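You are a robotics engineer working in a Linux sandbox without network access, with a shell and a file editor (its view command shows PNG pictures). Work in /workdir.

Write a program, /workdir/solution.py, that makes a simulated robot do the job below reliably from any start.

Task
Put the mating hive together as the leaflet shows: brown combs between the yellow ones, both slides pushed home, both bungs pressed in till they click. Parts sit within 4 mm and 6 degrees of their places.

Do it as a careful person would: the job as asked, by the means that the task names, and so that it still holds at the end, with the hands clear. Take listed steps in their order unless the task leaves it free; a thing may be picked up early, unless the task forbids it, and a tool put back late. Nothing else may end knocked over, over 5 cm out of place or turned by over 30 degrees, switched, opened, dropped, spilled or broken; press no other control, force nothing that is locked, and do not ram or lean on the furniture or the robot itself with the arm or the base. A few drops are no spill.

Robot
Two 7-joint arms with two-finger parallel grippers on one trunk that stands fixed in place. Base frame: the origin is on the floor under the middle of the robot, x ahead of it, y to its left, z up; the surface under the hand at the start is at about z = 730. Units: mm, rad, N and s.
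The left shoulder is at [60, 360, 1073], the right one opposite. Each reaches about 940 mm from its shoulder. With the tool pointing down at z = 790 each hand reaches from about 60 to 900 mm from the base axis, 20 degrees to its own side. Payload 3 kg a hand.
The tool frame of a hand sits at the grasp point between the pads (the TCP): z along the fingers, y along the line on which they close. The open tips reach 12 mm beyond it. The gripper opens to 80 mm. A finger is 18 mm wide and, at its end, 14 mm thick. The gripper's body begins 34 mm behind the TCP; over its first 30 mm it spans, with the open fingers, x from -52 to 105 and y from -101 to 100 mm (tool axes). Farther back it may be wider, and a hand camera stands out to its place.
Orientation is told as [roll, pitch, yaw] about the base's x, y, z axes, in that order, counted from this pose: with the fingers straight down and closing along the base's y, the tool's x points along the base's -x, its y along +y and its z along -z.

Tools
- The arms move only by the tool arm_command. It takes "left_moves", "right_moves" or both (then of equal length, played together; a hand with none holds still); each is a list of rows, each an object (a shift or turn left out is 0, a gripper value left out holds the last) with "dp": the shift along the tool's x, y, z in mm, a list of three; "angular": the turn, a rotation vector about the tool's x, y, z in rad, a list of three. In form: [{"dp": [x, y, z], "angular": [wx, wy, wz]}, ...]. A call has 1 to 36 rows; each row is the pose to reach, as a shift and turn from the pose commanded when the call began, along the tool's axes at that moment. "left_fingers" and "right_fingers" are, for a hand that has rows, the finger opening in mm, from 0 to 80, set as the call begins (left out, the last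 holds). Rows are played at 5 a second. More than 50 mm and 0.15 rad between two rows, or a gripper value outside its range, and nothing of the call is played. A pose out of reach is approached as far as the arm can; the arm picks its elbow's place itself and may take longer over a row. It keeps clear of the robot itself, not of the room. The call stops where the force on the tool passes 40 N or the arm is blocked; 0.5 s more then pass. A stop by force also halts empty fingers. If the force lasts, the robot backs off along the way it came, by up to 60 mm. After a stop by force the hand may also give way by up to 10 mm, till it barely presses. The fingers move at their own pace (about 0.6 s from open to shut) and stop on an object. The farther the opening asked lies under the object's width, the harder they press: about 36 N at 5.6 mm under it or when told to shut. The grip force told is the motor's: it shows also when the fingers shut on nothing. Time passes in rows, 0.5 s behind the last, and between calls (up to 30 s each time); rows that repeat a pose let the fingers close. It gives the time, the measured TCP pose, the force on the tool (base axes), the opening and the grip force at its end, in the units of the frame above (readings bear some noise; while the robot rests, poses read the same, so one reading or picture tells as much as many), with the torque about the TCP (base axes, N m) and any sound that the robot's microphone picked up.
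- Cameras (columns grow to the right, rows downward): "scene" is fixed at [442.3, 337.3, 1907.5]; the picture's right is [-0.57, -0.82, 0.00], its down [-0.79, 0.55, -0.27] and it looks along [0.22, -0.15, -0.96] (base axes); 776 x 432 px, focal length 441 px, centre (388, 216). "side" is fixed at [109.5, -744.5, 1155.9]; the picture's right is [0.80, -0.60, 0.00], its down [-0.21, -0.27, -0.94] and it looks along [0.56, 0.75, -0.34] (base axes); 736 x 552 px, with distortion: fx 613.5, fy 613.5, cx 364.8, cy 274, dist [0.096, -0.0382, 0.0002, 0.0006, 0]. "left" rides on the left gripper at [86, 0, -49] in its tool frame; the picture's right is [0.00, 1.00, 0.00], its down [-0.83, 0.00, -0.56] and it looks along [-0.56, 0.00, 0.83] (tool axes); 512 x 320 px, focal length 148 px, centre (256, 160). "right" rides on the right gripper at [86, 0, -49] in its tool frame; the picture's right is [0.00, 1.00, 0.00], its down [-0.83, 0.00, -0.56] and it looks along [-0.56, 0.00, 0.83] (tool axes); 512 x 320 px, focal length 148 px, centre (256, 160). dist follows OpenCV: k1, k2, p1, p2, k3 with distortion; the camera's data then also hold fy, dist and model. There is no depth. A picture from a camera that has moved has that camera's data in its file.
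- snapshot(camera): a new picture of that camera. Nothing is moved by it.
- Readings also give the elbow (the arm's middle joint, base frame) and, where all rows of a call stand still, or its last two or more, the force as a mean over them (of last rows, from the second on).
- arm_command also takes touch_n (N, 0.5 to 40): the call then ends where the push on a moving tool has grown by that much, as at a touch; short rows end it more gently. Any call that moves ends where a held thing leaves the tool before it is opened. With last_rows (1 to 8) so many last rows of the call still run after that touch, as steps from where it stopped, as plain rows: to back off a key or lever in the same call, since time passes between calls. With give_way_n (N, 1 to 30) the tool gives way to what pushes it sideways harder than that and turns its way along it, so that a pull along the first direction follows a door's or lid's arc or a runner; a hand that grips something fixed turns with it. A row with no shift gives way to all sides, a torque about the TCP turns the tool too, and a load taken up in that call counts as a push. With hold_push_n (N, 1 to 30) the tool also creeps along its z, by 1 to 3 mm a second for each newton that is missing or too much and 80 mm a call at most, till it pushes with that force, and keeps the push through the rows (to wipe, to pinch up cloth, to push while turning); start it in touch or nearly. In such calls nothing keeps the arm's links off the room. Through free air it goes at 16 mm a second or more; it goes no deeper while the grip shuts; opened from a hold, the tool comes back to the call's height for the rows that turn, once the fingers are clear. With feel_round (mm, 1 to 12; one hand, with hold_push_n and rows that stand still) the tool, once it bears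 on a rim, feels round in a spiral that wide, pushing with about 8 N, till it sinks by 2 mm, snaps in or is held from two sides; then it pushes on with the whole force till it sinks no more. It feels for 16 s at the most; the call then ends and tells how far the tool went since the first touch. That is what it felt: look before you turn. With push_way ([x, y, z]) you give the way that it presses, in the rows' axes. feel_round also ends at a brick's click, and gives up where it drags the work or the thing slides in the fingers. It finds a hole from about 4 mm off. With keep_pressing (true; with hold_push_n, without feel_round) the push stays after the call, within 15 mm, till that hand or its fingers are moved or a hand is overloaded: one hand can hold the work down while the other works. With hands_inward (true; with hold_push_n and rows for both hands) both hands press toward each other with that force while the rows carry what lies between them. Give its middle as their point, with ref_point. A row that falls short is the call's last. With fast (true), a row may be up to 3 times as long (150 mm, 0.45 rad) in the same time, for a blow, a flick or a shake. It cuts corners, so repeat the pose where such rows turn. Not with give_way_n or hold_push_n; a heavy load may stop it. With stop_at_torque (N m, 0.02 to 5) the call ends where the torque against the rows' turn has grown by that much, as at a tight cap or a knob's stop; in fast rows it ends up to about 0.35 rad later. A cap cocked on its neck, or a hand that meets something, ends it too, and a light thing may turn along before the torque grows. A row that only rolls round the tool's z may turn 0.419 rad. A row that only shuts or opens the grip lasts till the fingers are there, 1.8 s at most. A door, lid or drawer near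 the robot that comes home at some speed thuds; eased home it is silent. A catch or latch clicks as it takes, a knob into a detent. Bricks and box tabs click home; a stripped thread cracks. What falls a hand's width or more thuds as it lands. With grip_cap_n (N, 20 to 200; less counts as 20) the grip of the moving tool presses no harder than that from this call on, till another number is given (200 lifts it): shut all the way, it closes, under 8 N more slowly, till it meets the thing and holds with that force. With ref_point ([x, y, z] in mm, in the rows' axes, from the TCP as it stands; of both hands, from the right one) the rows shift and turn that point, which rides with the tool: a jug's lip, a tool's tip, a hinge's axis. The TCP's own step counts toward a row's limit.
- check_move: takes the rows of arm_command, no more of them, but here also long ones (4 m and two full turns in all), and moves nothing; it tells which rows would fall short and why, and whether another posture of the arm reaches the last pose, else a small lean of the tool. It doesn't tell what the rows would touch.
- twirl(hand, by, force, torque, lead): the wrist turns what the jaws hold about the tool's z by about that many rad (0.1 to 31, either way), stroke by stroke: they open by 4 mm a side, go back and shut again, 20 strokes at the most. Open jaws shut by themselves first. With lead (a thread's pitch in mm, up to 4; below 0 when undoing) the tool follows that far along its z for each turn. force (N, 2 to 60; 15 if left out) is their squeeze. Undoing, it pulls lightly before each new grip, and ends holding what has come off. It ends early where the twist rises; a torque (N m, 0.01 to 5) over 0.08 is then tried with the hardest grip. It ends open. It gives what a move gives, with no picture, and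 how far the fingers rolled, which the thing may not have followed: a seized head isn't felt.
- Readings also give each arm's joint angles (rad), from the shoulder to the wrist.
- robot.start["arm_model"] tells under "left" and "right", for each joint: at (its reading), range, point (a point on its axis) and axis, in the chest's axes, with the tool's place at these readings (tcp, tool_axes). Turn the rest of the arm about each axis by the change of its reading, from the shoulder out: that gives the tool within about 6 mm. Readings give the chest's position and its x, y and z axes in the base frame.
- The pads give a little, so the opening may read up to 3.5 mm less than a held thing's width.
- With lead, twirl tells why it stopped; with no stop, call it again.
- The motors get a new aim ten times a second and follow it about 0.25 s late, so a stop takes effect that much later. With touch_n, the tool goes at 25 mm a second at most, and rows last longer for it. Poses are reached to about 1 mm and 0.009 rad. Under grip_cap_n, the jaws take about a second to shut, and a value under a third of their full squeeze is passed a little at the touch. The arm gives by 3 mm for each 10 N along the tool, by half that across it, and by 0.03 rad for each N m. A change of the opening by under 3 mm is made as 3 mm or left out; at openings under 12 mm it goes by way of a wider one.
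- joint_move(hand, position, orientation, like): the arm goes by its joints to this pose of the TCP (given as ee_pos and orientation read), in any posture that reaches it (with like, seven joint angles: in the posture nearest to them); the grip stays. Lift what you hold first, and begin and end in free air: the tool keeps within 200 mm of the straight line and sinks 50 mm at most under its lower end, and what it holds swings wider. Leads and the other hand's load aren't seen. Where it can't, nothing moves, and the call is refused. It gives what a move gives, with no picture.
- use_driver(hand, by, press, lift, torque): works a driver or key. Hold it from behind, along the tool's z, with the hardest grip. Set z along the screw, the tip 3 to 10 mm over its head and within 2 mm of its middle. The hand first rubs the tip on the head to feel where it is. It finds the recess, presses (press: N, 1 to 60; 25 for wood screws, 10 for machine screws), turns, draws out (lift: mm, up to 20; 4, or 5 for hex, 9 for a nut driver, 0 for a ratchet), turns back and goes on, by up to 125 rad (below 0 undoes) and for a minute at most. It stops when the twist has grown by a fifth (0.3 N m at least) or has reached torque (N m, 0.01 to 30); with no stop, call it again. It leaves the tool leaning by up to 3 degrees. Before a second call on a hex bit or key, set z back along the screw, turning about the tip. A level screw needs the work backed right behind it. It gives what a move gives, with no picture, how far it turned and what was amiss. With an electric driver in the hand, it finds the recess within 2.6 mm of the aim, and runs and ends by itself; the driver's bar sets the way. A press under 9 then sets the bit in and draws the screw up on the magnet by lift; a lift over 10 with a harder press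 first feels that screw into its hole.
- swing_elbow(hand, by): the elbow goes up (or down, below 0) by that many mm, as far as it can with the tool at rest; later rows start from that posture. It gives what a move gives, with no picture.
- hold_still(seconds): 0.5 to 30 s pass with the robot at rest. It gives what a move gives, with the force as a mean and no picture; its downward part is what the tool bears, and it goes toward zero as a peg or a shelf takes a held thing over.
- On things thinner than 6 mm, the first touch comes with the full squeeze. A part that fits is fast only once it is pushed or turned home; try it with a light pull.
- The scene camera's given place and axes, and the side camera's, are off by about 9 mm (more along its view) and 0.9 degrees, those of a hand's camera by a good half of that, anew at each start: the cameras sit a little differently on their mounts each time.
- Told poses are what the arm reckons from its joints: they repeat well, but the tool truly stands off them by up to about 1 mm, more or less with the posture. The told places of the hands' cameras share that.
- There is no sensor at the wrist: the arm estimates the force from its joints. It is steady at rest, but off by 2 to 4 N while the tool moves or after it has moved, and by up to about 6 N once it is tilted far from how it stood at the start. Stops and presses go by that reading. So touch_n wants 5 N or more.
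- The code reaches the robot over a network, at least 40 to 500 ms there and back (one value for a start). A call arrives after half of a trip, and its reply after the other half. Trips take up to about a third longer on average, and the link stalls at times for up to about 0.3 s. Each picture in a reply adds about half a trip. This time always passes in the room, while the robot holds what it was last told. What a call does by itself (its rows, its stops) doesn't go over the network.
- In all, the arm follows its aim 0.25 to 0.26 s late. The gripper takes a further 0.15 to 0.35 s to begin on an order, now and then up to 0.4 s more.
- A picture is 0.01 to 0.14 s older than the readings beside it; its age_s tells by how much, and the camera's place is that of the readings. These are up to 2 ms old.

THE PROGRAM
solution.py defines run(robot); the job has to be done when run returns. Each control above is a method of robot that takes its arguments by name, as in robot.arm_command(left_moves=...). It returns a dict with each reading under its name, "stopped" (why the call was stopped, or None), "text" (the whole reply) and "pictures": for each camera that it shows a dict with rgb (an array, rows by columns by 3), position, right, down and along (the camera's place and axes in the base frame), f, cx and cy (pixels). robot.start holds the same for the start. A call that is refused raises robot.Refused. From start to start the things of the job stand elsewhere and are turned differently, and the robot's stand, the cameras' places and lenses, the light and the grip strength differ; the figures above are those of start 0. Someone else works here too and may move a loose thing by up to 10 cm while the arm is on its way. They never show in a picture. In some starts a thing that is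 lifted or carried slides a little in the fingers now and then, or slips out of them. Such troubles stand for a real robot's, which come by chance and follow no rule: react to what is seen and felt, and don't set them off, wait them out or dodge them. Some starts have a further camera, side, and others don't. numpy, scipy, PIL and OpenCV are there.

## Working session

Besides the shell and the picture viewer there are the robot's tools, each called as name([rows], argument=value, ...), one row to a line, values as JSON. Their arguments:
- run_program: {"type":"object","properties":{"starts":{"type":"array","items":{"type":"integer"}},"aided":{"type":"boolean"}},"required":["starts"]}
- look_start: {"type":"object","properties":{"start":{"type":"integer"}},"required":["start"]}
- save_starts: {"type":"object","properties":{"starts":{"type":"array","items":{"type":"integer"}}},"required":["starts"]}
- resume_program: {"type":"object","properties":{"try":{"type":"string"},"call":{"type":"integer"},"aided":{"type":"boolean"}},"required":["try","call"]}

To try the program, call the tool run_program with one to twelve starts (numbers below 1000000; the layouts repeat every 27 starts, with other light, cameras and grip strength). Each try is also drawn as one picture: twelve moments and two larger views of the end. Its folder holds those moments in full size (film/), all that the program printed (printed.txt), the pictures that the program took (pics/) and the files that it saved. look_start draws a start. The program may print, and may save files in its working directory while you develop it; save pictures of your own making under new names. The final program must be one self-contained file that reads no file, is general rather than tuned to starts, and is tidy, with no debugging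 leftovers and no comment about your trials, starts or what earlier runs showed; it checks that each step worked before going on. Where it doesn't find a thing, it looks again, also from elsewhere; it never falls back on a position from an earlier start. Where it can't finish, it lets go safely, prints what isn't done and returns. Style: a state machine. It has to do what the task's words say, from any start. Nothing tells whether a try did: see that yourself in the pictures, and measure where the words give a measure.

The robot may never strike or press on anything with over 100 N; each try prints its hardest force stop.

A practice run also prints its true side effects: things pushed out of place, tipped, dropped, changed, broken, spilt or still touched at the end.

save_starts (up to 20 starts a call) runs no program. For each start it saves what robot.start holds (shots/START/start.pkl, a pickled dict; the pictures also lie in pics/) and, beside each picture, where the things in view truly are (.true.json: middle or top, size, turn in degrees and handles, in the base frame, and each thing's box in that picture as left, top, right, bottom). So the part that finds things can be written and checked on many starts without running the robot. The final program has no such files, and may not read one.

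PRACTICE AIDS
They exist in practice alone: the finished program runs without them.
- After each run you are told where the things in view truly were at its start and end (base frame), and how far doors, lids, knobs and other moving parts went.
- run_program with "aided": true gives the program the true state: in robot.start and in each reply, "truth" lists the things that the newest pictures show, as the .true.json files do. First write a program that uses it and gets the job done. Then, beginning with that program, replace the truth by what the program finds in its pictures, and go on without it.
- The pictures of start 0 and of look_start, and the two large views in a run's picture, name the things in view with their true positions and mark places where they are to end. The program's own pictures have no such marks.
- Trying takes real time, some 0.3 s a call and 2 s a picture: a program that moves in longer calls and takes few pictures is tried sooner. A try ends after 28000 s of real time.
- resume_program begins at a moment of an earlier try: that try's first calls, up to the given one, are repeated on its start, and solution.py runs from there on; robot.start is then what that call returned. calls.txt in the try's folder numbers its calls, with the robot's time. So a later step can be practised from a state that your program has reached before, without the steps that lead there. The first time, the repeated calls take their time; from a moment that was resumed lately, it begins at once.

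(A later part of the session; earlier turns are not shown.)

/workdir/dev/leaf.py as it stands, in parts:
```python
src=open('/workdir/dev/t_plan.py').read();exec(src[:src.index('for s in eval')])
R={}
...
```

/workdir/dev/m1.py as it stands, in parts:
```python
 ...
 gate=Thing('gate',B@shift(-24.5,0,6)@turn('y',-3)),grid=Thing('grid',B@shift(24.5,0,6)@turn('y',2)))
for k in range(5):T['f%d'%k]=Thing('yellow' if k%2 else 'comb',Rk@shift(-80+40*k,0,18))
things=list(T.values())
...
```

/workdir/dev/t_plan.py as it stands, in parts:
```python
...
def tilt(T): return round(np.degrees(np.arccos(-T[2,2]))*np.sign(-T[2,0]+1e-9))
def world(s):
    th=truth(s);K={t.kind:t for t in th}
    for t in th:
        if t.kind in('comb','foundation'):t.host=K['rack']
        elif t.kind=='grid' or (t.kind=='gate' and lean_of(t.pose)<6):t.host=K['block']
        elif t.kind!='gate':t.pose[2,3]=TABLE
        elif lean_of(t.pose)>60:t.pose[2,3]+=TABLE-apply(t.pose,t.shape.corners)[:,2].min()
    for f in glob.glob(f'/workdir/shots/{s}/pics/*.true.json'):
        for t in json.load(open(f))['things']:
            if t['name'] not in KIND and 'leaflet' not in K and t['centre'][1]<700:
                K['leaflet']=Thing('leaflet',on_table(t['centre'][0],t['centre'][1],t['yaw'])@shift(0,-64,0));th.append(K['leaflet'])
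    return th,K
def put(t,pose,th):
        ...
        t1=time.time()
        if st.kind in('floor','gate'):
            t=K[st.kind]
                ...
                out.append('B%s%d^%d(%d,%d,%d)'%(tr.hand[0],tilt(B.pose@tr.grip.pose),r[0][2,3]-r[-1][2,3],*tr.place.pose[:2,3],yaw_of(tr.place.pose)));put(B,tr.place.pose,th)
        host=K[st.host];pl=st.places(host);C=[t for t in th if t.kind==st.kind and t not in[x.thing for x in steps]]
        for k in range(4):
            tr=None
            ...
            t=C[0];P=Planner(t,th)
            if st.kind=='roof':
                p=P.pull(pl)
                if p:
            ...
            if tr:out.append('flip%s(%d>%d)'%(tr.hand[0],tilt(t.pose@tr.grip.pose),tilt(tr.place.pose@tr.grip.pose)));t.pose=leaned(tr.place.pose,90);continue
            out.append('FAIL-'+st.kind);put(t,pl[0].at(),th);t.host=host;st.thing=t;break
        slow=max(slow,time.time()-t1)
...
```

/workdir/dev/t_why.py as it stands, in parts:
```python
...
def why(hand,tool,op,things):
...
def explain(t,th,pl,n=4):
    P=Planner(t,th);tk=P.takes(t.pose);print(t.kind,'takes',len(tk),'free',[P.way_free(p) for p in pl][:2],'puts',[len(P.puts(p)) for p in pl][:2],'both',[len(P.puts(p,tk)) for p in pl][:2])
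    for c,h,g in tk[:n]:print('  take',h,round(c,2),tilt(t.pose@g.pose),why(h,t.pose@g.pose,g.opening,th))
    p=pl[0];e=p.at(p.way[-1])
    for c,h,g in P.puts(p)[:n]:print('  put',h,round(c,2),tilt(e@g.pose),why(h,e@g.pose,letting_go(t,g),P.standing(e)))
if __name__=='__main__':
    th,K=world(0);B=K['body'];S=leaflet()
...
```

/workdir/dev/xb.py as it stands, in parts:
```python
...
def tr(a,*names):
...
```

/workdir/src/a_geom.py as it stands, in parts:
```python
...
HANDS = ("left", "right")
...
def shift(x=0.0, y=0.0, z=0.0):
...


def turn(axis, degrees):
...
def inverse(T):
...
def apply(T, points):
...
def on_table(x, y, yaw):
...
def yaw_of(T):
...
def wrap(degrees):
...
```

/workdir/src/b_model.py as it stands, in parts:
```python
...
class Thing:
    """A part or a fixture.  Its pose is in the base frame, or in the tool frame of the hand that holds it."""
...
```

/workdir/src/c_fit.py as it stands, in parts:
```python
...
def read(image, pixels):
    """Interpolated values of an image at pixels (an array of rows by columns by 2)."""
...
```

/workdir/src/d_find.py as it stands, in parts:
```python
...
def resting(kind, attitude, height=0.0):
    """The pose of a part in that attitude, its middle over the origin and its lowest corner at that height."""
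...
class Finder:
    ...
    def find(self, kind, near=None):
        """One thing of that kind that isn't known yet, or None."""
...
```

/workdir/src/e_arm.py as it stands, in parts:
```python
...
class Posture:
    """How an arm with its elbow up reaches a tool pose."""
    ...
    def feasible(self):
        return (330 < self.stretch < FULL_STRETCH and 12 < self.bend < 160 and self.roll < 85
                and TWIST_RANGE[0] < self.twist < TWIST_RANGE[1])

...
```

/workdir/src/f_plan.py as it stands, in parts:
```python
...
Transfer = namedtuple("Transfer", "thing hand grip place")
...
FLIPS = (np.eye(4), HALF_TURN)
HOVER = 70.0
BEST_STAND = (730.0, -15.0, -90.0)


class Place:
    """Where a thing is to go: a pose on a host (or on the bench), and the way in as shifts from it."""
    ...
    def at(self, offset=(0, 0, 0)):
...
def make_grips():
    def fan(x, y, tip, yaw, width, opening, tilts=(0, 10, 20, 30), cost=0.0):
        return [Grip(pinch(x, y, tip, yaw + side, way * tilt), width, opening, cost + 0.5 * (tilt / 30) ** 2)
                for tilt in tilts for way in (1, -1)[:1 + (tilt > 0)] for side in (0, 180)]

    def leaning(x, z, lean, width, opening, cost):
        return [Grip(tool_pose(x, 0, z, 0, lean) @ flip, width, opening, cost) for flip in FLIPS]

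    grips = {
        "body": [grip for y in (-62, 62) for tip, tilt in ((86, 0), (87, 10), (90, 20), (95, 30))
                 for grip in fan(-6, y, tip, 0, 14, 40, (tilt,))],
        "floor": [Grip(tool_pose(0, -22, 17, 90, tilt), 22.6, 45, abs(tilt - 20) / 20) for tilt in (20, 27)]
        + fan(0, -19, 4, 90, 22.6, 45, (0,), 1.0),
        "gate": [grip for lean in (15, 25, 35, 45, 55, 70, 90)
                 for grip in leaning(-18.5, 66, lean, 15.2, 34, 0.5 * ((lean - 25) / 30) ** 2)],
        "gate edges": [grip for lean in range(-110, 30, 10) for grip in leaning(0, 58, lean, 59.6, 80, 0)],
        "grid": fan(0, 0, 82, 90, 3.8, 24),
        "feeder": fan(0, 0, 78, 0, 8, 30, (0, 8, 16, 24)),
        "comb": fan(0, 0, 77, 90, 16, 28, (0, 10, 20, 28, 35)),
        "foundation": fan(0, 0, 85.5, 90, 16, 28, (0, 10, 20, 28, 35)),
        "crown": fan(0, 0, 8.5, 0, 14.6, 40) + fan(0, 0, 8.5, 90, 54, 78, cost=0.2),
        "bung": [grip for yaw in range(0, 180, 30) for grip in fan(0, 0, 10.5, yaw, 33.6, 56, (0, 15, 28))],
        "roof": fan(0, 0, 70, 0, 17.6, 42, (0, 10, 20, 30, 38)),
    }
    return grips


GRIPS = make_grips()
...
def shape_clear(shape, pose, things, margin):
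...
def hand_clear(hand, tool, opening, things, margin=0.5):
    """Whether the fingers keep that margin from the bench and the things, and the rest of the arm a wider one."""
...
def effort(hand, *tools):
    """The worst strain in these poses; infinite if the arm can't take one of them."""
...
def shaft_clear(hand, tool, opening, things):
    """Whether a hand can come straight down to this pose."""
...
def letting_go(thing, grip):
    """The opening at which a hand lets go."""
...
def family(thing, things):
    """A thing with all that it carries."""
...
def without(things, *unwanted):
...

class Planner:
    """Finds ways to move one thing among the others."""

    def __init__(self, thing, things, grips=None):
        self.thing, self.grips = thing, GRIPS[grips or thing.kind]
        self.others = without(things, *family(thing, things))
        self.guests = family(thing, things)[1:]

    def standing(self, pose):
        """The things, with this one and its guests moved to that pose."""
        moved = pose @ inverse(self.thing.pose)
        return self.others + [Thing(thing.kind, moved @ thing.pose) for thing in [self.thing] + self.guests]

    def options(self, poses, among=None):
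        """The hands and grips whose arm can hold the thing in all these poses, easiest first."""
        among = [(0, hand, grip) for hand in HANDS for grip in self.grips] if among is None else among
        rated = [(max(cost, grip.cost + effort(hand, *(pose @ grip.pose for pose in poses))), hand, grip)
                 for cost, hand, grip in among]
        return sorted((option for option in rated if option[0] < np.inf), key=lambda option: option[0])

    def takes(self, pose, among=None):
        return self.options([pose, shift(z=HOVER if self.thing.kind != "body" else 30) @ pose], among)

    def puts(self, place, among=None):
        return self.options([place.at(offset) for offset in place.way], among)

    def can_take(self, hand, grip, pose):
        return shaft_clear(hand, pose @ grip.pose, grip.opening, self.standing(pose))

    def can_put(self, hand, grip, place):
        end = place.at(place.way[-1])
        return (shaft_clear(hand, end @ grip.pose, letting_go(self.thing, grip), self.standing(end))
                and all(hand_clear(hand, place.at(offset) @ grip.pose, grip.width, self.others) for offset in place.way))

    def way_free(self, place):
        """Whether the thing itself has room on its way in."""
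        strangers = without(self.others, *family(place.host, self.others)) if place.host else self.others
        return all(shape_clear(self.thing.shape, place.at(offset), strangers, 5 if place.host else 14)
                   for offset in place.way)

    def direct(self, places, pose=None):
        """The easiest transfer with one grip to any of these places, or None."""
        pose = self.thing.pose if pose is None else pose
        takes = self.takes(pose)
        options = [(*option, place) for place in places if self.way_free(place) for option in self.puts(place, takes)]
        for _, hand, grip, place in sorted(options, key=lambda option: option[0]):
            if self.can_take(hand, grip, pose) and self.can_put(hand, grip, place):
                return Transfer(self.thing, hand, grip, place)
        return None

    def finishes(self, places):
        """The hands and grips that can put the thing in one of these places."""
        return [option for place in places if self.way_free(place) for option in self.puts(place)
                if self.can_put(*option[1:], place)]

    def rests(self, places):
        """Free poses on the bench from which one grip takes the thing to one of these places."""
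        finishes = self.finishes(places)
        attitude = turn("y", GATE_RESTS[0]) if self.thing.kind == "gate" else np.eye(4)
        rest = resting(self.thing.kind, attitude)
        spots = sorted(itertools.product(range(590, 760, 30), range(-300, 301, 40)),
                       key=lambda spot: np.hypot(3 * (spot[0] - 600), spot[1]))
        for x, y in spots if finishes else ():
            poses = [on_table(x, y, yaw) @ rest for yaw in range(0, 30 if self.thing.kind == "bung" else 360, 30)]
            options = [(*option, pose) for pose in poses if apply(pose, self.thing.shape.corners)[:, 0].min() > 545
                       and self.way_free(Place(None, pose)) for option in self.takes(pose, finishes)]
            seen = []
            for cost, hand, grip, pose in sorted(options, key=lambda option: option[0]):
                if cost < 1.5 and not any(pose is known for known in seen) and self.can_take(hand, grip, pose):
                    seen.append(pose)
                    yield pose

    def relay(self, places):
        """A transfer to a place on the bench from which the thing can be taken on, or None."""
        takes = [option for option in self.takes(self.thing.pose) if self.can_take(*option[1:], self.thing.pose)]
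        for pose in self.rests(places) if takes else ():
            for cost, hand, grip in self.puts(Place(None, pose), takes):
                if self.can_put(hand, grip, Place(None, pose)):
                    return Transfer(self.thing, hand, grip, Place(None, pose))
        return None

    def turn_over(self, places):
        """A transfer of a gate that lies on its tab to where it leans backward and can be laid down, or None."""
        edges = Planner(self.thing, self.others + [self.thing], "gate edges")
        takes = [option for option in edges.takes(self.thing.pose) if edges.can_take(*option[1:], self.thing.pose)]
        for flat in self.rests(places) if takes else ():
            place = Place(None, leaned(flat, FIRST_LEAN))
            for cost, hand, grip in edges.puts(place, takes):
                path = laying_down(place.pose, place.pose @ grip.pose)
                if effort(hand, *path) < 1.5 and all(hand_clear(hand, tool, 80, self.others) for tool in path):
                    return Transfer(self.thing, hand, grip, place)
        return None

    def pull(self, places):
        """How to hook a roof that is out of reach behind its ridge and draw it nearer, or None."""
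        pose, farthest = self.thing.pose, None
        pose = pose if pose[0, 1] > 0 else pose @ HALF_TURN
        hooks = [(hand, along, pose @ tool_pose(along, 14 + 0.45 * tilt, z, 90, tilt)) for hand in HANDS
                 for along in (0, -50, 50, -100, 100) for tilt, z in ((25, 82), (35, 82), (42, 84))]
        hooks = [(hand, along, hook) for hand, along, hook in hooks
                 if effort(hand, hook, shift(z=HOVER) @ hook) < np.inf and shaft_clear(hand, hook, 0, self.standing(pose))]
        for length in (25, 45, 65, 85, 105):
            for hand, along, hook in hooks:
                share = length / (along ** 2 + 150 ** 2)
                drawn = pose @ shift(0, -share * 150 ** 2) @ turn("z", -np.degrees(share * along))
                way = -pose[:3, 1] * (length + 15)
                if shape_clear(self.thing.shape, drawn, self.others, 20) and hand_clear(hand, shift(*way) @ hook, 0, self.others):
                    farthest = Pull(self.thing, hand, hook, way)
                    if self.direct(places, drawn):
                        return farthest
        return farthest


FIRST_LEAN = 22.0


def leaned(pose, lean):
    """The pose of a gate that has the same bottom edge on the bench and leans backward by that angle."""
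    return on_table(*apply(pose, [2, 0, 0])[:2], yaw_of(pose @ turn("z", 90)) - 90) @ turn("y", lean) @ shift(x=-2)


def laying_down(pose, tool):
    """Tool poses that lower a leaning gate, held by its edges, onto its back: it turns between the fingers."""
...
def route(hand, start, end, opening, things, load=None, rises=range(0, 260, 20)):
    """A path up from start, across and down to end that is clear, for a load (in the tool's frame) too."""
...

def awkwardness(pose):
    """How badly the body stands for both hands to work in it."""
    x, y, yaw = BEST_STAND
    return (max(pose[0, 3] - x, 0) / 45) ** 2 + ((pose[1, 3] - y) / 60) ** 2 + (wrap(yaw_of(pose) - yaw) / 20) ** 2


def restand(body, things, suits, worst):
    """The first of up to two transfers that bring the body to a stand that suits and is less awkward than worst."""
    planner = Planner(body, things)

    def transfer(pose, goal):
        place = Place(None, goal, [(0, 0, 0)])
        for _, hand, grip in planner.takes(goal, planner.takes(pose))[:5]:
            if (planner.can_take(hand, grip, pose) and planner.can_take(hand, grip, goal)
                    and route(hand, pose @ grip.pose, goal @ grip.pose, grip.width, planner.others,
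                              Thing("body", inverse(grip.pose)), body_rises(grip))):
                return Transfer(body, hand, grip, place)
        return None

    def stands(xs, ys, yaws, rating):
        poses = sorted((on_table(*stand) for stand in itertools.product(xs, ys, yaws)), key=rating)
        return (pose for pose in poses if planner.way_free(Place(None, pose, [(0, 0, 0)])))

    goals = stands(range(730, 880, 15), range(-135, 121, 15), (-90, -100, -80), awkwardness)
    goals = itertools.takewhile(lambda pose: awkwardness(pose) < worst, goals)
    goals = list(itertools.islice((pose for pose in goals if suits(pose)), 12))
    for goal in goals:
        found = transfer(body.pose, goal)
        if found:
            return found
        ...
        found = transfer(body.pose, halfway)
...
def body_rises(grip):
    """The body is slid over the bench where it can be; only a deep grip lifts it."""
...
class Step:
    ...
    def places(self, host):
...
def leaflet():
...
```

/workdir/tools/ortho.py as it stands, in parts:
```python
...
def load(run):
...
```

```bash
cd /workdir && python - <<'E'
p='/workdir/src/f_plan.py';s=open(p).read()
a=s.index('class Planner:');b=s.index('    def pull(self')
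s=s[:a]+'''class Planner:
    """Finds ways to move one thing, with all that it carries, among the others."""

    def __init__(self, thing, things, grips=None):
        self.thing, self.grips = thing, GRIPS[grips or thing.kind]
        self.members = family(thing, things)
        self.others = without(things, *self.members)

    def copies(self, pose):
        """The thing and its guests as they would stand with the thing at that pose."""
        moved, copies = pose @ inverse(self.thing.pose), {}
        for member in self.members:
            copies[member] = Thing(member.kind, moved @ member.pose, host=copies.get(member.host))
        return list(copies.values())

    def options(self, poses, among=None):
        """The hands and grips whose arm can hold the thing in all these poses, easiest first."""
        among = [(0, hand, grip) for hand in HANDS for grip in self.grips] if among is None else among
        rated = [(max(cost, grip.cost + effort(hand, *(pose @ grip.pose for pose in poses))), hand, grip)
                 for cost, hand, grip in among]
        return sorted((option for option in rated if option[0] < np.inf), key=lambda option: option[0])

    def takes(self, pose, among=None):
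        return self.options([pose, shift(z=HOVER) @ pose], among)

    def puts(self, place, among=None):
        return self.options([place.at(offset) for offset in place.way], among)

    def can_take(self, hand, grip, pose):
        return shaft_clear(hand, pose @ grip.pose, grip.opening, self.others + self.copies(pose))

    def can_put(self, hand, grip, place):
        end = place.at(place.way[-1])
        return (shaft_clear(hand, end @ grip.pose, letting_go(self.thing, grip), self.others + self.copies(end))
                and all(hand_clear(hand, place.at(offset) @ grip.pose, grip.width, self.others) for offset in place.way))

    def way_free(self, place):
        """Whether the thing itself has room on its way in."""
        strangers = without(self.others, *family(place.host, self.others)) if place.host else self.others
        return all(shape_clear(member.shape, member.pose, strangers, 5 if place.host else 14)
                   for offset in place.way for member in self.copies(place.at(offset)))

    def beginnings(self):
        """The hands and grips that can take the thing from where it is."""
        return (option for option in self.takes(self.thing.pose) if self.can_take(*option[1:], self.thing.pose))

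    def endings(self, places):
        """The hands and grips that can put the thing in one of these places."""
        return (option for place in places if self.way_free(place) for option in self.puts(place)
                if self.can_put(*option[1:], place))

    def direct(self, places, pose=None):
        """The easiest transfer with one grip to any of these places, or None."""
        pose = self.thing.pose if pose is None else pose
        takes = self.takes(pose)
        options = [(*option, place) for place in places if self.way_free(place) for option in self.puts(place, takes)]
        for _, hand, grip, place in sorted(options, key=lambda option: option[0]):
            if self.can_take(hand, grip, pose) and self.can_put(hand, grip, place):
                return Transfer(self.thing, hand, grip, place)
        return None

    def rests(self, places):
        """Free poses on the bench from which one grip takes the thing to one of these places."""
        endings = list(self.endings(places[:2]))
        rest = resting(self.thing.kind, turn("y", GATE_RESTS[0] * (self.thing.kind == "gate")))
        spots = sorted(itertools.product(range(590, 760, 30), range(-320, 321, 40)),
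                       key=lambda spot: np.hypot(3 * (spot[0] - 600), spot[1]))
        for x, y in spots if endings else ():
            rated = []
            for yaw in range(0, 30 if self.thing.kind == "bung" else 360, 30):
                pose = on_table(x, y, yaw) @ rest
                if apply(pose, self.thing.shape.corners)[:, 0].min() > BENCH_EDGE and self.way_free(Place(None, pose)):
                    costs = (cost for cost, hand, grip in self.takes(pose, endings) if self.can_take(hand, grip, pose))
                    rated.append((next(costs, np.inf), pose))
            yield from (pose for cost, pose in sorted(rated, key=lambda pair: pair[0]) if cost < 1.5)

    def relay(self, places):
        """A transfer to a place on the bench from which the thing can be taken on, or None."""
        beginnings = list(self.beginnings())
        for pose in self.rests(places) if beginnings else ():
            for _, hand, grip in self.puts(Place(None, pose), beginnings):
                if self.can_put(hand, grip, Place(None, pose)):
                    return Transfer(self.thing, hand, grip, Place(None, pose))
        return None

    def turn_over(self, places):
        """A transfer of a gate that lies on its tab to where it leans backward and can be laid down, or None."""
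        edges = Planner(self.thing, self.others + [self.thing], "gate edges")
        beginnings = list(edges.beginnings())
        for flat in self.rests(places) if beginnings else ():
            place = Place(None, leaned(flat, FIRST_LEAN))
            for _, hand, grip in edges.puts(place, beginnings):
                path = laying_down(place.pose, place.pose @ grip.pose)
                if effort(hand, *path) < 1.5 and all(hand_clear(hand, tool, 80, self.others) for tool in path):
                    return Transfer(self.thing, hand, grip, place)
        return None

'''+s[b:]
s=s.replace("0, self.standing(pose))]","0, self.others + [self.thing])]")
s=s.replace("HOVER = 70.0\n","HOVER = 70.0\nBENCH_EDGE = 545.0\nFIRST_LEAN = 22.0\n").replace("\nFIRST_LEAN = 22.0\n\n\ndef leaned","\ndef leaned")
s=s.replace("for tilt in (20, 27)]","for tilt in (22, 27)]").replace("abs(tilt - 20) / 20","(tilt - 22) / 20")
s=s.replace('''def restand(body, things, suits, worst):
    """The first of up to two transfers that bring the body to a stand that suits and is less awkward than worst."""
    planner = Planner(body, things)
''','''def restand(body, things, jobs, worst=np.inf):
    """The first of up to two transfers to a stand that is less awkward than worst and suits the jobs (step, part)."""
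    planner = Planner(body, things)
    jobs = [(step, part, any(Planner(part, planner.others).beginnings())) for step, part in jobs]

    def suits(pose):
        copies = planner.copies(pose)
        for step, part, takeable in jobs:
            mover = Planner(part, planner.others + copies)
            host = next(copy for copy in copies if copy.kind == step.host)
            if not any(cost < 1.2 for cost, _, _ in mover.endings(step.places(host))) or takeable > any(mover.beginnings()):
                return False
        return True
''')
s=s.replace("(pose for pose in goals if suits(pose)), 12)","filter(suits, goals), 9)")
open(p,'w').write(s)
p='/workdir/dev/t_plan.py';s=open(p).read()
a=s.index("    for f in glob.glob(f'/workdir/shots/{s}/pics/*.true.json'):");b=s.index('    return th,K')
s=s[:a]+'''    if os.path.exists('/workdir/dev/leaf.pkl'):
        L=pickle.load(open('/workdir/dev/leaf.pkl','rb'))[s];th.append(Thing('leaflet',L if 890<L[0,3]<1010 and s!=23 else on_table(950,400,-90)))
'''+s[b:]
a=s.index("        if st.kind in('floor','gate'):");b=s.index("        host=K[st.host]")
s=s[:a]+'''        def stand(worst=np.inf):
            i=steps.index(st);tr=restand(B,th,[(x,[t for t in th if t.kind==x.kind and t not in[y.thing for y in steps]][0]) for x in steps[i:i+(2 if st.kind in('floor','grid') else 1)]],worst)
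            if not tr:return False
            r=route(tr.hand,B.pose@tr.grip.pose,tr.place.pose@tr.grip.pose,14,without(th,*family(B,th)),Thing('body',inverse(tr.grip.pose)),body_rises(tr.grip))
            out.append('B%s%d^%d(%d,%d,%d)'%(tr.hand[0],tilt(B.pose@tr.grip.pose),r[0][2,3]-r[-1][2,3],*tr.place.pose[:2,3],yaw_of(tr.place.pose)));put(B,tr.place.pose,th);return True
        if st.kind=='grid':
            for k in range(2):stand(awkwardness(B.pose)-1.5)
'''+s[b:]
s=s.replace("for k in range(4):","for k in range(5):").replace("            out.append('FAIL-'","            if st.kind!='roof' and stand():continue\n            out.append('FAIL-'")
open(p,'w').write(s)
E
export OMP_NUM_THREADS=1 OPENBLAS_NUM_THREADS=1; python dev/t_plan.py 'range(0,27,2)' > /tmp/a & python dev/t_plan.py 'range(1,27,2)' > /tmp/b; wait; cat /tmp/a /tmp/b | sort -n
```

```text
0 relayr(601,0) flL22~1.1 gaL15 grR30 FAIL-feeder coL-28 coL-20 coL35 foR28 foL-20 relayl(620,40) crL30 FAIL-bung FAIL-bung pull(-99,114) pull(100,114) pull(-99,113) pull(0,114) FAIL-roof 14s/3
1 FAIL-floor FAIL-gate grL30~1.0 feR-8 FAIL-comb FAIL-comb FAIL-comb FAIL-foundation FAIL-foundation FAIL-crown FAIL-bung FAIL-bung roR-30~1.0 22s/3
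2 FAIL-floor gaR-35 Bl-20^0(730,-15,-90) grR0 feR8 coL0 coL0 coL0 foL-10 foL0 crL0 FAIL-bung FAIL-bung pull(99,93) roR-20~0.6 17s/6
3 FAIL-floor Bl-10^0(800,-30,0) Br-10^0(730,-15,-90) Bl0^0(730,-15,-90) Bl0^0(730,-15,-90) Bl0^0(730,-15,-90) grR-10 feR0 coL0 coL0 coL0 foL-10 foL0 crL0 FAIL-bung FAIL-bung pull(0,34) roR-10~0.5 14s/4
4 flR22~0.7 Bl0^0(760,60,-100) gaL15 Bl0^0(730,30,-90) grR0 feR0 coL0 coL0 coL0 foL0 foL0 crL10 FAIL-bung FAIL-bung roR10~0.7 11s/3
5 FAIL-floor FAIL-gate FAIL-grid FAIL-feeder FAIL-comb FAIL-comb FAIL-comb FAIL-foundation foR-28~0.6 FAIL-crown FAIL-bung FAIL-bung pull(-100,114) pull(100,114) pull(100,114) pull(100,113) FAIL-roof 25s/3
6 flR22~0.9 gaL25~0.9 Bl0^0(745,0,-80) grR0 feR0 coL0 coL0 coL10 foL-10 foL0 crL0 FAIL-bung FAIL-bung roR-30 7s/2
7 FAIL-floor Bl0^36(800,30,0) Br-10^0(790,15,-90) Bl0^0(790,15,-90) Bl0^0(790,15,-90) Bl0^0(790,15,-90) grR-10 feR8 coL-10 coL-10 coR20 foL-20 foL-10 crL10 FAIL-bung FAIL-bung FAIL-roof 17s/9
8 relayl(601,0) flR22~1.1 Bl-20^0(800,-60,-119) Br0^0(730,-30,-100) Bl0^0(730,-30,-100) Bl0^0(730,-30,-100) Bl0^0(730,-30,-100) grR0 feR0 coL0 coL0 coR0 foR10 foL0 crL10 FAIL-bung FAIL-bung roR-30 16s/7
9 flL22 Br0^0(730,-60,-90) Bl0^0(730,-60,-90) Bl0^0(730,-60,-90) Bl0^0(730,-60,-90) Bl0^0(730,-60,-90) grR0 feR-8 coL10 coL0 coR10 foL20 foL0 crL20 FAIL-bung FAIL-bung pull(0,74) roR0 20s/9
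10 FAIL-floor FAIL-gate FAIL-grid feL8 FAIL-comb FAIL-comb FAIL-comb FAIL-foundation FAIL-foundation FAIL-crown FAIL-bung FAIL-bung pull(-99,114) pull(-100,113) pull(100,114) pull(-100,114) pull(100,113) 22s/4
11 FAIL-floor gaL45 Bl0^0(730,15,-90) grR0 feR0 coL0 coL0 coL0 foL-10 foL0 crL0 FAIL-bung FAIL-bung roR-30~1.3 9s/3
12 Br0^0(820,-75,-90) flL22~0.6 Br0^0(790,-75,-90) Br0^0(790,-75,-90) Br0^0(790,-75,-90) Br0^0(790,-75,-90) Br0^0(790,-75,-90) grR0 feR8 coL-20 coL-20 coR10 foR-20 foL10 FAIL-crown FAIL-bung FAIL-bung roR-20 16s/4
13 flR22 relayr(638,112) gaL35~0.9 Bl0^0(730,75,-90) grR0 feR0 coL0 coL0 coL0 foL0 foL0 crL10 FAIL-bung FAIL-bung pull(50,74) roR10 7s/2
14 flR22 Bl0^0(745,45,-80) Bl0^0(745,45,-80) Bl0^0(745,45,-80) Bl0^0(745,45,-80) Bl0^0(745,45,-80) grR-10 feR8 coL0 coL0 coL0 foL-10 foL0 crL0 FAIL-bung FAIL-bung pull(-100,74) roR-30~0.9 11s/6
15 flL22~0.9 Br0^0(790,-45,-80) Br0^0(790,-45,-80) Br0^0(790,-45,-80) Br0^0(790,-45,-80) Br0^0(790,-45,-80) grR10 feR8 coL-20 coL-10 coR10 foR-20 foL-10 FAIL-crown FAIL-bung FAIL-bung roR-20~0.7 20s/11
16 flR22~1.3 gaL15 Bl0^0(745,0,-90) grR0 feR-8 coL0 coL0 coR10 foL10 foL0 crL0 FAIL-bung FAIL-bung pull(-50,34) roR-30 7s/2
17 FAIL-floor FAIL-gate grL30 FAIL-feeder coL35~1.1 coR28 coL35 foL-28 foR35~0.5 FAIL-crown FAIL-bung FAIL-bung FAIL-roof 19s/5
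18 Bl0^0(775,15,-90) flR22~1.1 relayl(608,32) gaL35 grR-10 feR0 coL-10 coL0 coL10 foL-20 foL0 crL10 FAIL-bung FAIL-bung pull(100,34) pull(99,93) roR-30 9s/3
19 flL22~1.0 Bl0^0(805,0,-80) gaL15 Br0^0(730,0,-90) grR0 feR0 coL0 coL0 coL0 foL10 foL0 crL10 FAIL-bung FAIL-bung pull(-100,54) roR-30~0.9 8s/2
20 relayr(608,-64) flL22~0.6 Br-20^0(840,-30,-80) Br0^0(745,30,-100) Bl0^0(745,30,-100) Bl0^0(745,30,-100) Bl0^0(745,30,-100) grR0 feR0 coL0 coL0 coL0 foL-10 foL0 crL-20 FAIL-bung FAIL-bung pull(100,94) FAIL-roof 32s/24
21 flR22~0.8 FAIL-gate grR30 FAIL-feeder coL35 coL-28 coL35~0.7 foR-35 foL20 FAIL-crown FAIL-bung FAIL-bung pull(-99,114) pull(-100,114) pull(-99,113) pull(99,113) pull(-99,113) 18s/3
22 flL22~1.4 Bl0^0(840,30,-80) flipl(-48>42) gaL55 Bl0^0(730,-15,-90) grR0 feR0 coL0 coL0 coL0 foL-10 foL0 crL0 FAIL-bung FAIL-bung pull(0,34) roR-30 10s/3
23 flR22~0.7 Bl0^0(730,75,-90) Bl0^0(730,75,-90) Bl0^0(730,75,-90) Bl0^0(730,75,-90) Bl0^0(730,75,-90) grR0 feR0 coL0 coL0 coL0 foL0 foL0 crL-10 FAIL-bung FAIL-bung FAIL-roof 8s/3
24 flR22~0.8 Bl-20^0(745,30,-100) Bl0^0(745,30,-100) Bl0^0(745,30,-100) Bl0^0(745,30,-100) Bl0^0(745,30,-100) grR0 feR0 coL0 coL0 coL0 foL10 foL0 crL0 FAIL-bung FAIL-bung FAIL-roof 27s/19
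25 relayr(601,0) flL22~1.1 gaL25 Br-20^0(860,-30,-80) Br-20^0(730,-15,-90) grR0 feR8 coL0 coL0 coL0 foL-10 foL0 crL10 FAIL-bung FAIL-bung pull(100,74) roR-20~1.5 12s/4
26 FAIL-floor FAIL-gate grR30 feR24~1.2 FAIL-comb coL35~1.0 coR35~1.0 foR-35 foL-35~0.6 FAIL-crown FAIL-bung FAIL-bung pull(-100,114) pull(-99,114) pull(100,114) pull(-100,114) pull(100,113) 16s/3
```

```bash
cd /workdir && cat > /tmp/q.py <<'E'
src=open('/workdir/dev/t_why.py').read();exec(src[:src.index("if __name__")])
def po(h,T):
    p=Posture(h,T);return '%s st%d be%d ro%d tw%d %.1f'%(h[0],p.stretch,p.bend,p.roll,p.twist,p.strain)
S=leaflet()
for s in(0,11,26):
    th,K=world(s);B=K['body'];F=K['floor'];g=GRIPS['floor'][0];p=S[0].places(B)[0]
    for h in HANDS:print(s,po(h,F.pose@g.pose),po(h,shift(z=70)@F.pose@g.pose),[po(h,p.at(o)@g.pose) for o in p.way[1::2]])
    P=Planner(F,th);print([(t.kind,round(gap(F.shape,p.at(p.way[1]),t.shape,t.pose,30))) for t in P.others if gap(F.shape,p.at(p.way[1]),t.shape,t.pose,30)<30])
for s in(1,2,3,8,9,12,21):
    th,K=world(s);B=K['body'];print('---',s)
    P=Planner(B,th);print([(h,tilt(B.pose@g.pose),round(c,1),why(h,B.pose@g.pose,40,th)) for c,h,g in P.takes(B.pose)[:3]])
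    if s>3:
        put(K['floor'],S[0].places(B)[0].at(),th);K['floor'].host=B
        explain(K['gate'],th,S[1].places(B),3)
E
python /tmp/q.py
```

```text
0 l st492 be11 ro84 tw78 1.8 l st476 be14 ro57 tw77 0.8 ['l st568 be20 ro46 tw82 0.4', 'l st646 be26 ro29 tw61 0.1']
0 r st529 be13 ro63 tw79 0.9 r st511 be16 ro47 tw75 0.5 ['r st540 be9 ro59 tw49 1.2', 'r st644 be20 ro20 tw36 0.3']
[('body', 6), ('gate', 25), ('block', 7)]
11 l st486 be10 ro100 tw59 2.9 l st472 be11 ro61 tw64 1.1 ['l st568 be20 ro46 tw83 0.4', 'l st644 be27 ro30 tw63 0.1']
11 r st558 be17 ro51 tw83 0.5 r st539 be21 ro41 tw76 0.3 ['r st547 be8 ro54 tw47 1.1', 'r st652 be21 ro18 tw33 0.3']
[('body', 6), ('gate', -5)]
26 l st561 be14 ro50 tw71 0.7 l st543 be18 ro39 tw66 0.5 ['l st562 be9 ro43 tw45 1.0', 'l st667 be24 ro15 tw29 0.2']
26 r st528 be12 ro65 tw75 1.1 r st511 be15 ro46 tw72 0.6 ['r st589 be22 ro42 tw79 0.3', 'r st667 be30 ro26 tw59 0.0']
[('body', 6), ('comb', -3), ('rack', -5)]
--- 1
[('left', -30, 1.7, ['wrist-body -0.5']), ('left', 30, 1.7, ['wrist-body -9.0'])]
--- 2
[('left', 0, 0, []), ('left', 10, 0.1, ['wrist-body -0.4']), ('left', -10, 0.1, [])]
--- 3
[('left', 10, 0.1, ['wrist-body -0.4']), ('left', 0, 0.1, []), ('left', 20, 0.2, ['wrist-body -9.0'])]
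--- 8
[('right', 20, 0.2, ['wrist-body -9.1']), ('right', 10, 0.4, ['wrist-body -0.1']), ('right', 30, 0.5, ['wrist-body -9.0'])]
gate takes 14 free [True] puts [0] both [0]
  take right 0 -28 []
  take right 0.06 -18 []
  take right 0.06 -38 []
--- 9
[('right', 0, 0, []), ('right', 10, 0.1, ['wrist-body -0.1']), ('right', -10, 0.1, [])]
gate takes 9 free [True] puts [12] both [2]
  take right 0 -28 ['palm-body -23.3']
  take right 0.06 -18 ['palm-body -21.1']
  take right 0.06 -38 ['palm-body -24.7']Traceback (most recent call last):
  File "/tmp/q.py", line 14, in <module>
    explain(K['gate'],th,S[1].places(B),3)
    ~~~~~~~^^^^^^^^^^^^^^^^^^^^^^^^^^^^^^^
  File "<string>", line 15, in explain
AttributeError: 'Planner' object has no attribute 'standing'
```

```bash
cd /workdir && for d in runs/01[0-3]*; do echo $d; grep -h '^\[' $d/log.txt 2>/dev/null | grep -v "('" | head -3; done; python - <<'E'
import pickle,numpy as np
st=pickle.load(open('shots/0/start.pkl','rb'));m=st['arm_model']['right']
print([np.degrees(j['range']).round() for j in (m['joints'] if 'joints' in m else m)])
E
grep -h "^right \[\|^left \[" runs/014_start28/printed.txt | head -4
```

```text
runs/010_start0
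[860.9719332   19.83194474 870.48350369]
runs/011_start0
[867.47179917  19.87034167 870.48350369]
runs/012_start9
runs/013_start18
[ 47.  42. -12. 113. -79.  11. 116.] 17.112202278638925
[ 1.7400e-01 -1.3088e+02 -3.3200e-01 -2.0000e-03  0.0000e+00  1.0000e-03]
left [  6.   8.   0. 105.   2.  82.   6.] 559 2 82 6 [-1. -0.  0.]
right [  4.   8.   2. 105.   1.  82.   6.] 559 2 82 5 [-1.  2.  0.]
left [ 11.  23.   7.  88.  -4.  74. -16.] 620 2 74 -17 [ -2. -10.   0.]
right [ 10.  23.   9.  88.  -5.  74. -15.] 621 2 74 -17 [-4. 12.  1.]Traceback (most recent call last):
  File "<stdin>", line 3, in <module>
TypeError: string indices must be integers, not 'str'
```

```bash
cd /workdir && python - <<'E'
p='/workdir/src/e_arm.py';s=open(p).read()
s=s.replace("12 < self.bend < 160 and self.roll < 85","8 < self.bend < 160 and self.roll < 95")
open(p,'w').write(s)
p='/workdir/src/f_plan.py';s=open(p).read()
s=s.replace("BEST_STAND = (730.0, -15.0, -90.0)\n","")
s=s.replace('''        "body": [grip for y in (-62, 62) for tip, tilt in ((86, 0), (87, 10), (90, 20), (95, 30))''','''        "body": [grip for y in (-62, 62) for tip, tilt in ((86, 0), (90, 8), (90, 18), (99, 28))''')
s=s.replace("        strangers = without(self.others, *family(place.host, self.others)) if place.host else self.others\n",
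"""        hive = place.host and (place.host.host or place.host)
        strangers = without(self.others, *family(hive, self.others)) if hive else self.others
""")
s=s.replace('''    def pull(self, places):''','''    def find(self, places):
        """The next move that brings the thing toward one of these places, or None."""
        if self.thing.kind == "roof":
            return self.direct(places) or self.pull(places) if any(self.endings(places)) else None
        return self.direct(places) or self.relay(places) or (self.turn_over(places) if self.thing.kind == "gate" else None)

    def pull(self, places):''')
a=s.index("def awkwardness(pose):");b=s.index("    def transfer(pose, goal):")
s=s[:a]+'''def awkwardness(pose, step):
    """How badly the body stands for that step.  The slides need room in front of it, the rest wants it near."""
    depth = pose[0, 3] - (815 if step.kind in ("floor", "gate") else 730)
    return (depth / 45) ** 2 + ((pose[1, 3] + 15) / 60) ** 2 + (wrap(yaw_of(pose) + 90) / 20) ** 2


def restand(body, things, jobs, worst=np.inf):
    """The first of up to two transfers to a stand that is less awkward than worst and suits the jobs (step, part)."""
    planner = Planner(body, things)

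    def suits(pose, direct):
        copies = planner.copies(pose)
        world = planner.others + copies
        for step, part in jobs:
            mover, places = Planner(part, world), step.places(next(copy for copy in copies if copy.kind == step.host))
            if not (mover.direct(places) if direct else mover.find(places)):
                return False
            world = without(world, part) + [Thing(part.kind, places[0].at(), host=copies[0])]
        return True

'''+s[b:]
a=s.index("    goals = stands(range(730");b=s.index("    for goal in goals:")
s=s[:a]+'''    goals = stands(range(730, 880, 15), range(-135, 121, 15), (-90, -100, -80), lambda pose: awkwardness(pose, jobs[0][0]))
    goals = [pose for pose in itertools.islice(goals, 120) if awkwardness(pose, jobs[0][0]) < worst]
    goals = (list(itertools.islice((pose for pose in goals if suits(pose, True)), 7))
             or list(itertools.islice((pose for pose in goals[::3] if suits(pose, False)), 4)))
'''+s[b:]
open(p,'w').write(s)
p='/workdir/dev/t_plan.py';s=open(p).read()
s=s.replace("awkwardness(B.pose)","awkwardness(B.pose,st)")
s=s.replace("if st.kind=='roof':\n","if st.kind=='roof' and any(P.endings(pl)):\n").replace("if st.kind!='roof' and stand()","if stand()")
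open(p,'w').write(s)
p='/workdir/dev/t_why.py';s=open(p).read()
s=s.replace("P.standing(e)","P.others+P.copies(e)")
open(p,'w').write(s)
E
cat > dev/tp <<'E'
#!/bin/bash
export OMP_NUM_THREADS=1 OPENBLAS_NUM_THREADS=1; cd /workdir; L=${1:-"list(range(27))"}
python dev/t_plan.py "$L[::2]" > /tmp/a & python dev/t_plan.py "$L[1::2]" > /tmp/b; wait; cat /tmp/a /tmp/b | sort -n
E
chmod +x dev/tp; dev/tp
```

```text
0 flR22~1.0 gaL15 Bl8^0(760,0,-80) grR-10 feR0 coL0 coL0 coL10 foL-20 foL0 crL10 buR15 buR-15 roR-20 2s/1
1 FAIL-floor FAIL-gate grL30~1.0 feR-8 FAIL-comb FAIL-comb FAIL-comb FAIL-foundation FAIL-foundation FAIL-crown FAIL-bung buR15 roR-30~1.0 17s/2
2 FAIL-floor gaR-35 Bl-28^0(730,-15,-90) grR0 feR8 coL0 coL0 coL0 foL-10 foL0 crL0 buR-15 buR0 pull(99,93) roR-20~0.6 6s/4
3 FAIL-floor FAIL-gate Bl-8^0(800,-30,0) Br-8^0(730,-15,-90) grR-10 feR0 coL0 coL0 coL0 foL-10 foL0 crL0 buR15 buR-15 pull(0,34) roR-10~0.5 74s/43
4 flR22~0.7 Bl8^0(820,-15,-90) gaL25 Br8^36(730,30,-90) grR0 feR0 coL0 coL0 coL0 foL0 foL0 crL10 buR15 buR0 roR10~0.7 2s/0
5 FAIL-floor FAIL-gate FAIL-grid FAIL-feeder FAIL-comb FAIL-comb FAIL-comb FAIL-foundation foR-28~0.6 FAIL-crown buR15 FAIL-bung FAIL-roof 22s/4
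6 flR22~0.9 gaL25~0.9 Bl8^0(745,0,-80) grR0 feR0 coL0 coL0 coL10 foL-10 foL0 crL0 buR15 buR15 roR-30 2s/1
7 FAIL-floor Bl-8^0(820,30,0) Br-18^0(790,15,-80) gaL15 grR-10 feR16~0.8 coL-10 coL-10 coR20 foL20 foL0 crL20 buR-28 buR-15 FAIL-roof 10s/3
8 relayl(601,0) flR22~1.1 Br8^0(820,-15,-90) gaL35 Br8^0(745,-30,-90) grR0 feR0 coL-10 coL0 coR0 foR10 foL0 crL10 buR15 buR0 roR-20~0.6 2s/0
9 flL22 Br8^0(835,-60,-90) gaL55~1.7 Br8^0(730,-60,-90) grR0 feR-8 coL10 coL0 coR10 foL20 foL0 crL20 buR15 buR0 pull(0,74) roR0 6s/3
10 FAIL-floor FAIL-gate FAIL-grid feL8 FAIL-comb FAIL-comb FAIL-comb FAIL-foundation FAIL-foundation FAIL-crown FAIL-bung buR28 FAIL-roof 19s/4
11 FAIL-floor gaL45 Bl8^0(730,15,-90) grR0 feR0 coL0 coL0 coL0 foL-10 foL0 crL0 buR15 buR0 roR-30~1.3 4s/1
12 FAIL-floor FAIL-gate Br0^0(730,-60,-80) grR0 feR8 coL0 coL0 coR10 foL20 foL0 crL10 buR15 buR0 roR-20 4s/1
13 flR22 relayr(608,72) gaL35~0.9 Bl0^0(730,75,-90) grR0 feR0 coL0 coL0 coL0 foL0 foL0 crL10 buR28 buR0 pull(50,74) roR10 2s/1
14 flR22 FAIL-gate Bl0^0(730,0,-90) grR0 feR0 coL0 coL0 coL0 foL-10 foL0 crL0 buR15 buR0 FAIL-roof 62s/57
15 flL22~0.9 FAIL-gate Br0^0(745,-60,-100) grR0 feR0 coL-10 coL-10 coR10 foL20 foL-10 crL-10 buR15 buR15 roR0 24s/21
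16 flR22~1.3 gaL15 Bl0^0(745,0,-90) grR0 feR-8 coL0 coL0 coR10 foL10 foL0 crL0 buR0 buR15 pull(-50,34) roR-30 2s/1
17 FAIL-floor FAIL-gate Bl-28^0(800,30,-180) Bl-8^0(730,-30,-100) grR0 feR0 coL0 coL0 coR0 foR10 foL0 crL10 buR15 buR0 FAIL-roof 52s/27
18 Bl8^0(790,0,-100) flR22~1.1 relayl(608,32) gaL35~0.6 Bl0^0(730,-15,-90) grR0 feR-8 coL0 coL0 coL0 foL-10 foL0 crL0 buR-15 buR0 pull(100,34) pull(99,93) roR-30 7s/4
19 flL22~1.0 Bl8^0(835,0,-90) gaL25~0.5 Bl8^0(730,0,-90) grR0 feR0 coL0 coL0 coL0 foL10 foL0 crL10 buR15 buR0 pull(-100,54) roR-30~0.9 4s/1
20 flL22~2.0 Bl8^0(850,0,-80) flipr(-13>12) gaL55 Bl8^0(730,-15,-90) grR0 feR0 coL0 coL0 coL0 foL-10 foL0 crL0 buR-15 buR0 pull(100,94) roR-30~0.6 85s/82
21 flR22~0.8 Br-28^0(850,-15,-80) gaL-70~0.9 Br-28^0(730,-30,-90) grR0 feR0 coL0 coL0 coR10 foL10 foL0 crL0 buR-15 buR0 pull(-100,34) roR-30~0.6 3s/1
22 flR22~1.3 Bl8^0(850,30,-90) flipl(-48>42) gaL35~1.1 Bl8^0(730,-15,-90) grR0 feR0 coL0 coL0 coL0 foL-10 foL0 crL0 buR-15 buR15 pull(0,34) roR-30 15s/12
23 flR22~0.7 FAIL-gate Bl0^0(730,75,-90) grR0 feR0 coL0 coL0 coL0 foL0 foL0 crL-10 buR-15 buR28 FAIL-roof 5s/2
24 flR22~0.8 Bl8^0(835,-15,-90) gaL25~0.6 Br8^0(730,-15,-90) grR0 feR0 coL0 coL0 coR0 foL10 foL0 crL0 buR15 buR0 roR-30~0.7 3s/1
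25 flR22~1.1 gaL25 Bl8^0(730,-15,-90) grR0 feR8 coL0 coL0 coL0 foL-10 foL0 crL10 buR15 buR0 pull(100,74) roR-20~1.5 2s/0
26 FAIL-floor FAIL-gate grR30 feR24~1.2 FAIL-comb coL35~1.0 coR35~1.0 foR-35 foL-35~0.6 FAIL-crown FAIL-bung buR28 FAIL-roof 15s/3
```

```bash
cd /workdir && cat > /tmp/q.py <<'E'
src=open('/workdir/dev/t_why.py').read();exec(src[:src.index("if __name__")])
S=leaflet()
for s in eval(sys.argv[1]):
    th,K=world(s);B=K['body'];P=Planner(B,th);print('layout',s)
    for x in range(775,880,20):
        row=''
        for y in range(-150,136,15):
            pose=on_table(x,y,-90)
            if not P.way_free(Place(None,pose,[(0,0,0)])):row+=' . ';continue
            c=P.copies(pose);W=P.others+c;m=Planner(K['floor'],W);pl=S[0].places(c[0])
            f='F' if m.direct(pl) else 'f' if any(m.endings(pl)) else '-'
            W=without(W,K['floor'])+[Thing('floor',pl[0].at(),host=c[0])];m=Planner(K['gate'],W);pl=S[1].places(c[0])
            g='G' if m.direct(pl) else 'g' if any(m.endings(pl)) else '-'
            row+=f+g+('b' if any(P.can_take(h,g,pose) for _,h,g in P.takes(pose) if g.pose[2,3]<107) else ' ')
        print(x,row)
E
export OMP_NUM_THREADS=1 OPENBLAS_NUM_THREADS=1; python /tmp/q.py '[1,2,5,10]' >/tmp/a & python /tmp/q.py '[11,12,15,26]' > /tmp/b; wait; cat /tmp/a /tmp/b
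```

```text
layout 1
775  .  .  .  .  .  .  .  .  .  .  .  .  .  .  .  .  .  .  .  . 
795  .  .  .  .  .  .  .  .  .  .  .  .  .  .  .  .  .  .  .  . 
815  .  .  .  .  .  .  .  .  .  .  . -Gb-GbFGbFGbFGbFGb-Gb .  . 
835  .  .  .  .  .  .  .  .  .  .  . -Gb-GbFGbFGbFGbFGb-Gb .  . 
855  .  .  .  .  .  .  .  .  .  .  . --bF-bF-bF-bFGbFGb-Gb .  . 
875  .  .  .  .  .  .  .  .  .  .  . -- --b .  .  .  .  .  .  . 
layout 2
775  .  .  .  .  .  .  .  .  .  .  .  .  .  .  .  .  .  .  .  . 
795  .  . -gb-gb-gb-gbfgbfgbfgbfgbfgbfGbfGbfGbf-bf-bfGbf-bf-b . 
815  .  . -gb-gb-gb-gbfgbfgbfgbfgbfgbfGbfGbfGbfGbfGbfGbfGbfGb . 
835  .  .  . --b--b-GbfGbfGbfGbfGbfGbfGbfGbfGbfGbfGbfGbfGb .  . 
855  .  .  . --b--b--bf-bf-bf-bf-bf-bf-bf-bf-bf-bfGbfGbfGb .  . 
875  .  .  .  . --b--bf-bf-bf- f- f- f-  .  .  .  .  .  .  .  . 
layout 5
775  .  .  .  .  .  .  .  .  .  .  .  .  .  .  .  .  .  .  .  . 
795  .  .  .  .  .  .  .  .  .  .  .  .  .  .  .  .  .  .  .  . 
815 -GbFGbFGbFGbFGb .  .  .  .  .  .  .  .  .  .  .  .  .  .  . 
835 --bF-bF-bF-bF-b .  .  .  .  .  .  .  .  .  .  .  .  .  .  . 
855 --bF-bF-bF-bF-b .  .  .  .  .  .  .  .  .  .  .  .  .  .  . 
875 --b--bf-bF-bF-b .  .  .  .  .  .  .  .  .  .  .  .  .  .  . 
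layout 10
775  .  .  .  .  .  .  .  .  .  .  .  .  .  .  .  .  .  .  .  . 
795  .  .  .  .  .  .  .  .  .  .  .  .  .  .  .  .  .  .  .  . 
815  .  .  .  .  .  .  .  .  . -gb-gb-gb-gb-gb .  .  .  .  .  . 
835  .  .  .  .  .  .  .  .  . -Gb-Gb-Gb-Gb-Gb .  .  .  .  .  . 
855  .  .  .  .  .  .  .  .  . --b--b--b--b--bF-b .  .  .  .  . 
875  .  .  .  .  .  .  .  .  . -- -- -- --b--bF-b .  .  .  .  . 
layout 11
775  .  .  .  .  .  .  .  .  .  .  .  .  .  .  .  .  .  .  .  . 
795  .  .  .  .  .  .  .  .  .  .  .  .  .  .  .  .  .  .  .  . 
815  .  .  .  .  .  . -gb-gb-gb-gb-gb-gb-gb-gb .  .  .  .  .  . 
835  .  .  .  .  .  . -Gb-Gb-Gb-Gb-Gb-Gb-Gb-Gb .  .  .  .  .  . 
855  .  .  .  .  .  .  . --b--b--b--b--b--b--b .  .  .  .  .  . 
875  .  .  .  .  .  .  . --b-- -- -- -- --b--b .  .  .  .  .  . 
layout 12
775  .  .  .  .  .  .  .  .  .  .  .  .  .  .  .  .  .  .  .  . 
795  .  .  .  .  .  .  .  .  .  .  .  .  .  .  .  .  .  .  .  . 
815  .  . -gb-gb-gbFgb .  .  .  .  .  .  .  .  .  .  .  .  .  . 
835  .  .  . --b--bFgb .  .  .  .  .  .  .  .  .  .  .  .  .  . 
855  .  .  . --b--bF-b .  .  .  .  .  .  .  .  .  .  .  .  .  . 
875  .  .  . --b--bF-b .  .  .  .  .  .  .  .  .  .  .  .  .  . 
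layout 15
775  .  .  .  .  .  .  .  .  .  .  .  .  .  .  .  .  .  .  .  . 
795  .  .  .  .  . -gbFgbFgb .  .  .  .  .  .  .  .  .  .  .  . 
815  .  .  .  .  . -gbFgbFgb .  .  .  .  .  .  .  .  .  .  .  . 
835  .  .  .  .  . -gbFgbFgb .  .  .  .  .  .  .  .  .  .  .  . 
855  .  .  .  .  . F-bF-bF-b .  .  .  .  .  .  .  .  .  .  .  . 
875  .  .  .  .  . F-bF-bF-b .  .  .  .  .  .  .  .  .  .  .  . 
layout 26
775  .  .  .  .  .  .  .  .  .  .  .  .  .  .  .  .  .  .  .  . 
795  .  .  .  .  .  .  .  .  .  .  .  .  .  .  .  .  .  .  .  . 
815  .  .  .  .  .  .  .  .  .  .  .  .  .  .  .  .  .  .  .  . 
835  .  .  .  .  .  .  .  .  .  .  .  .  .  .  .  .  .  .  .  . 
855  .  .  . --b--b--bF-bF-bF-b--b .  .  .  .  .  .  .  .  .  . 
875  .  .  . --b--b--bF-bF-bF- F-  .  .  .  .  .  .  .  .  .  . 
```

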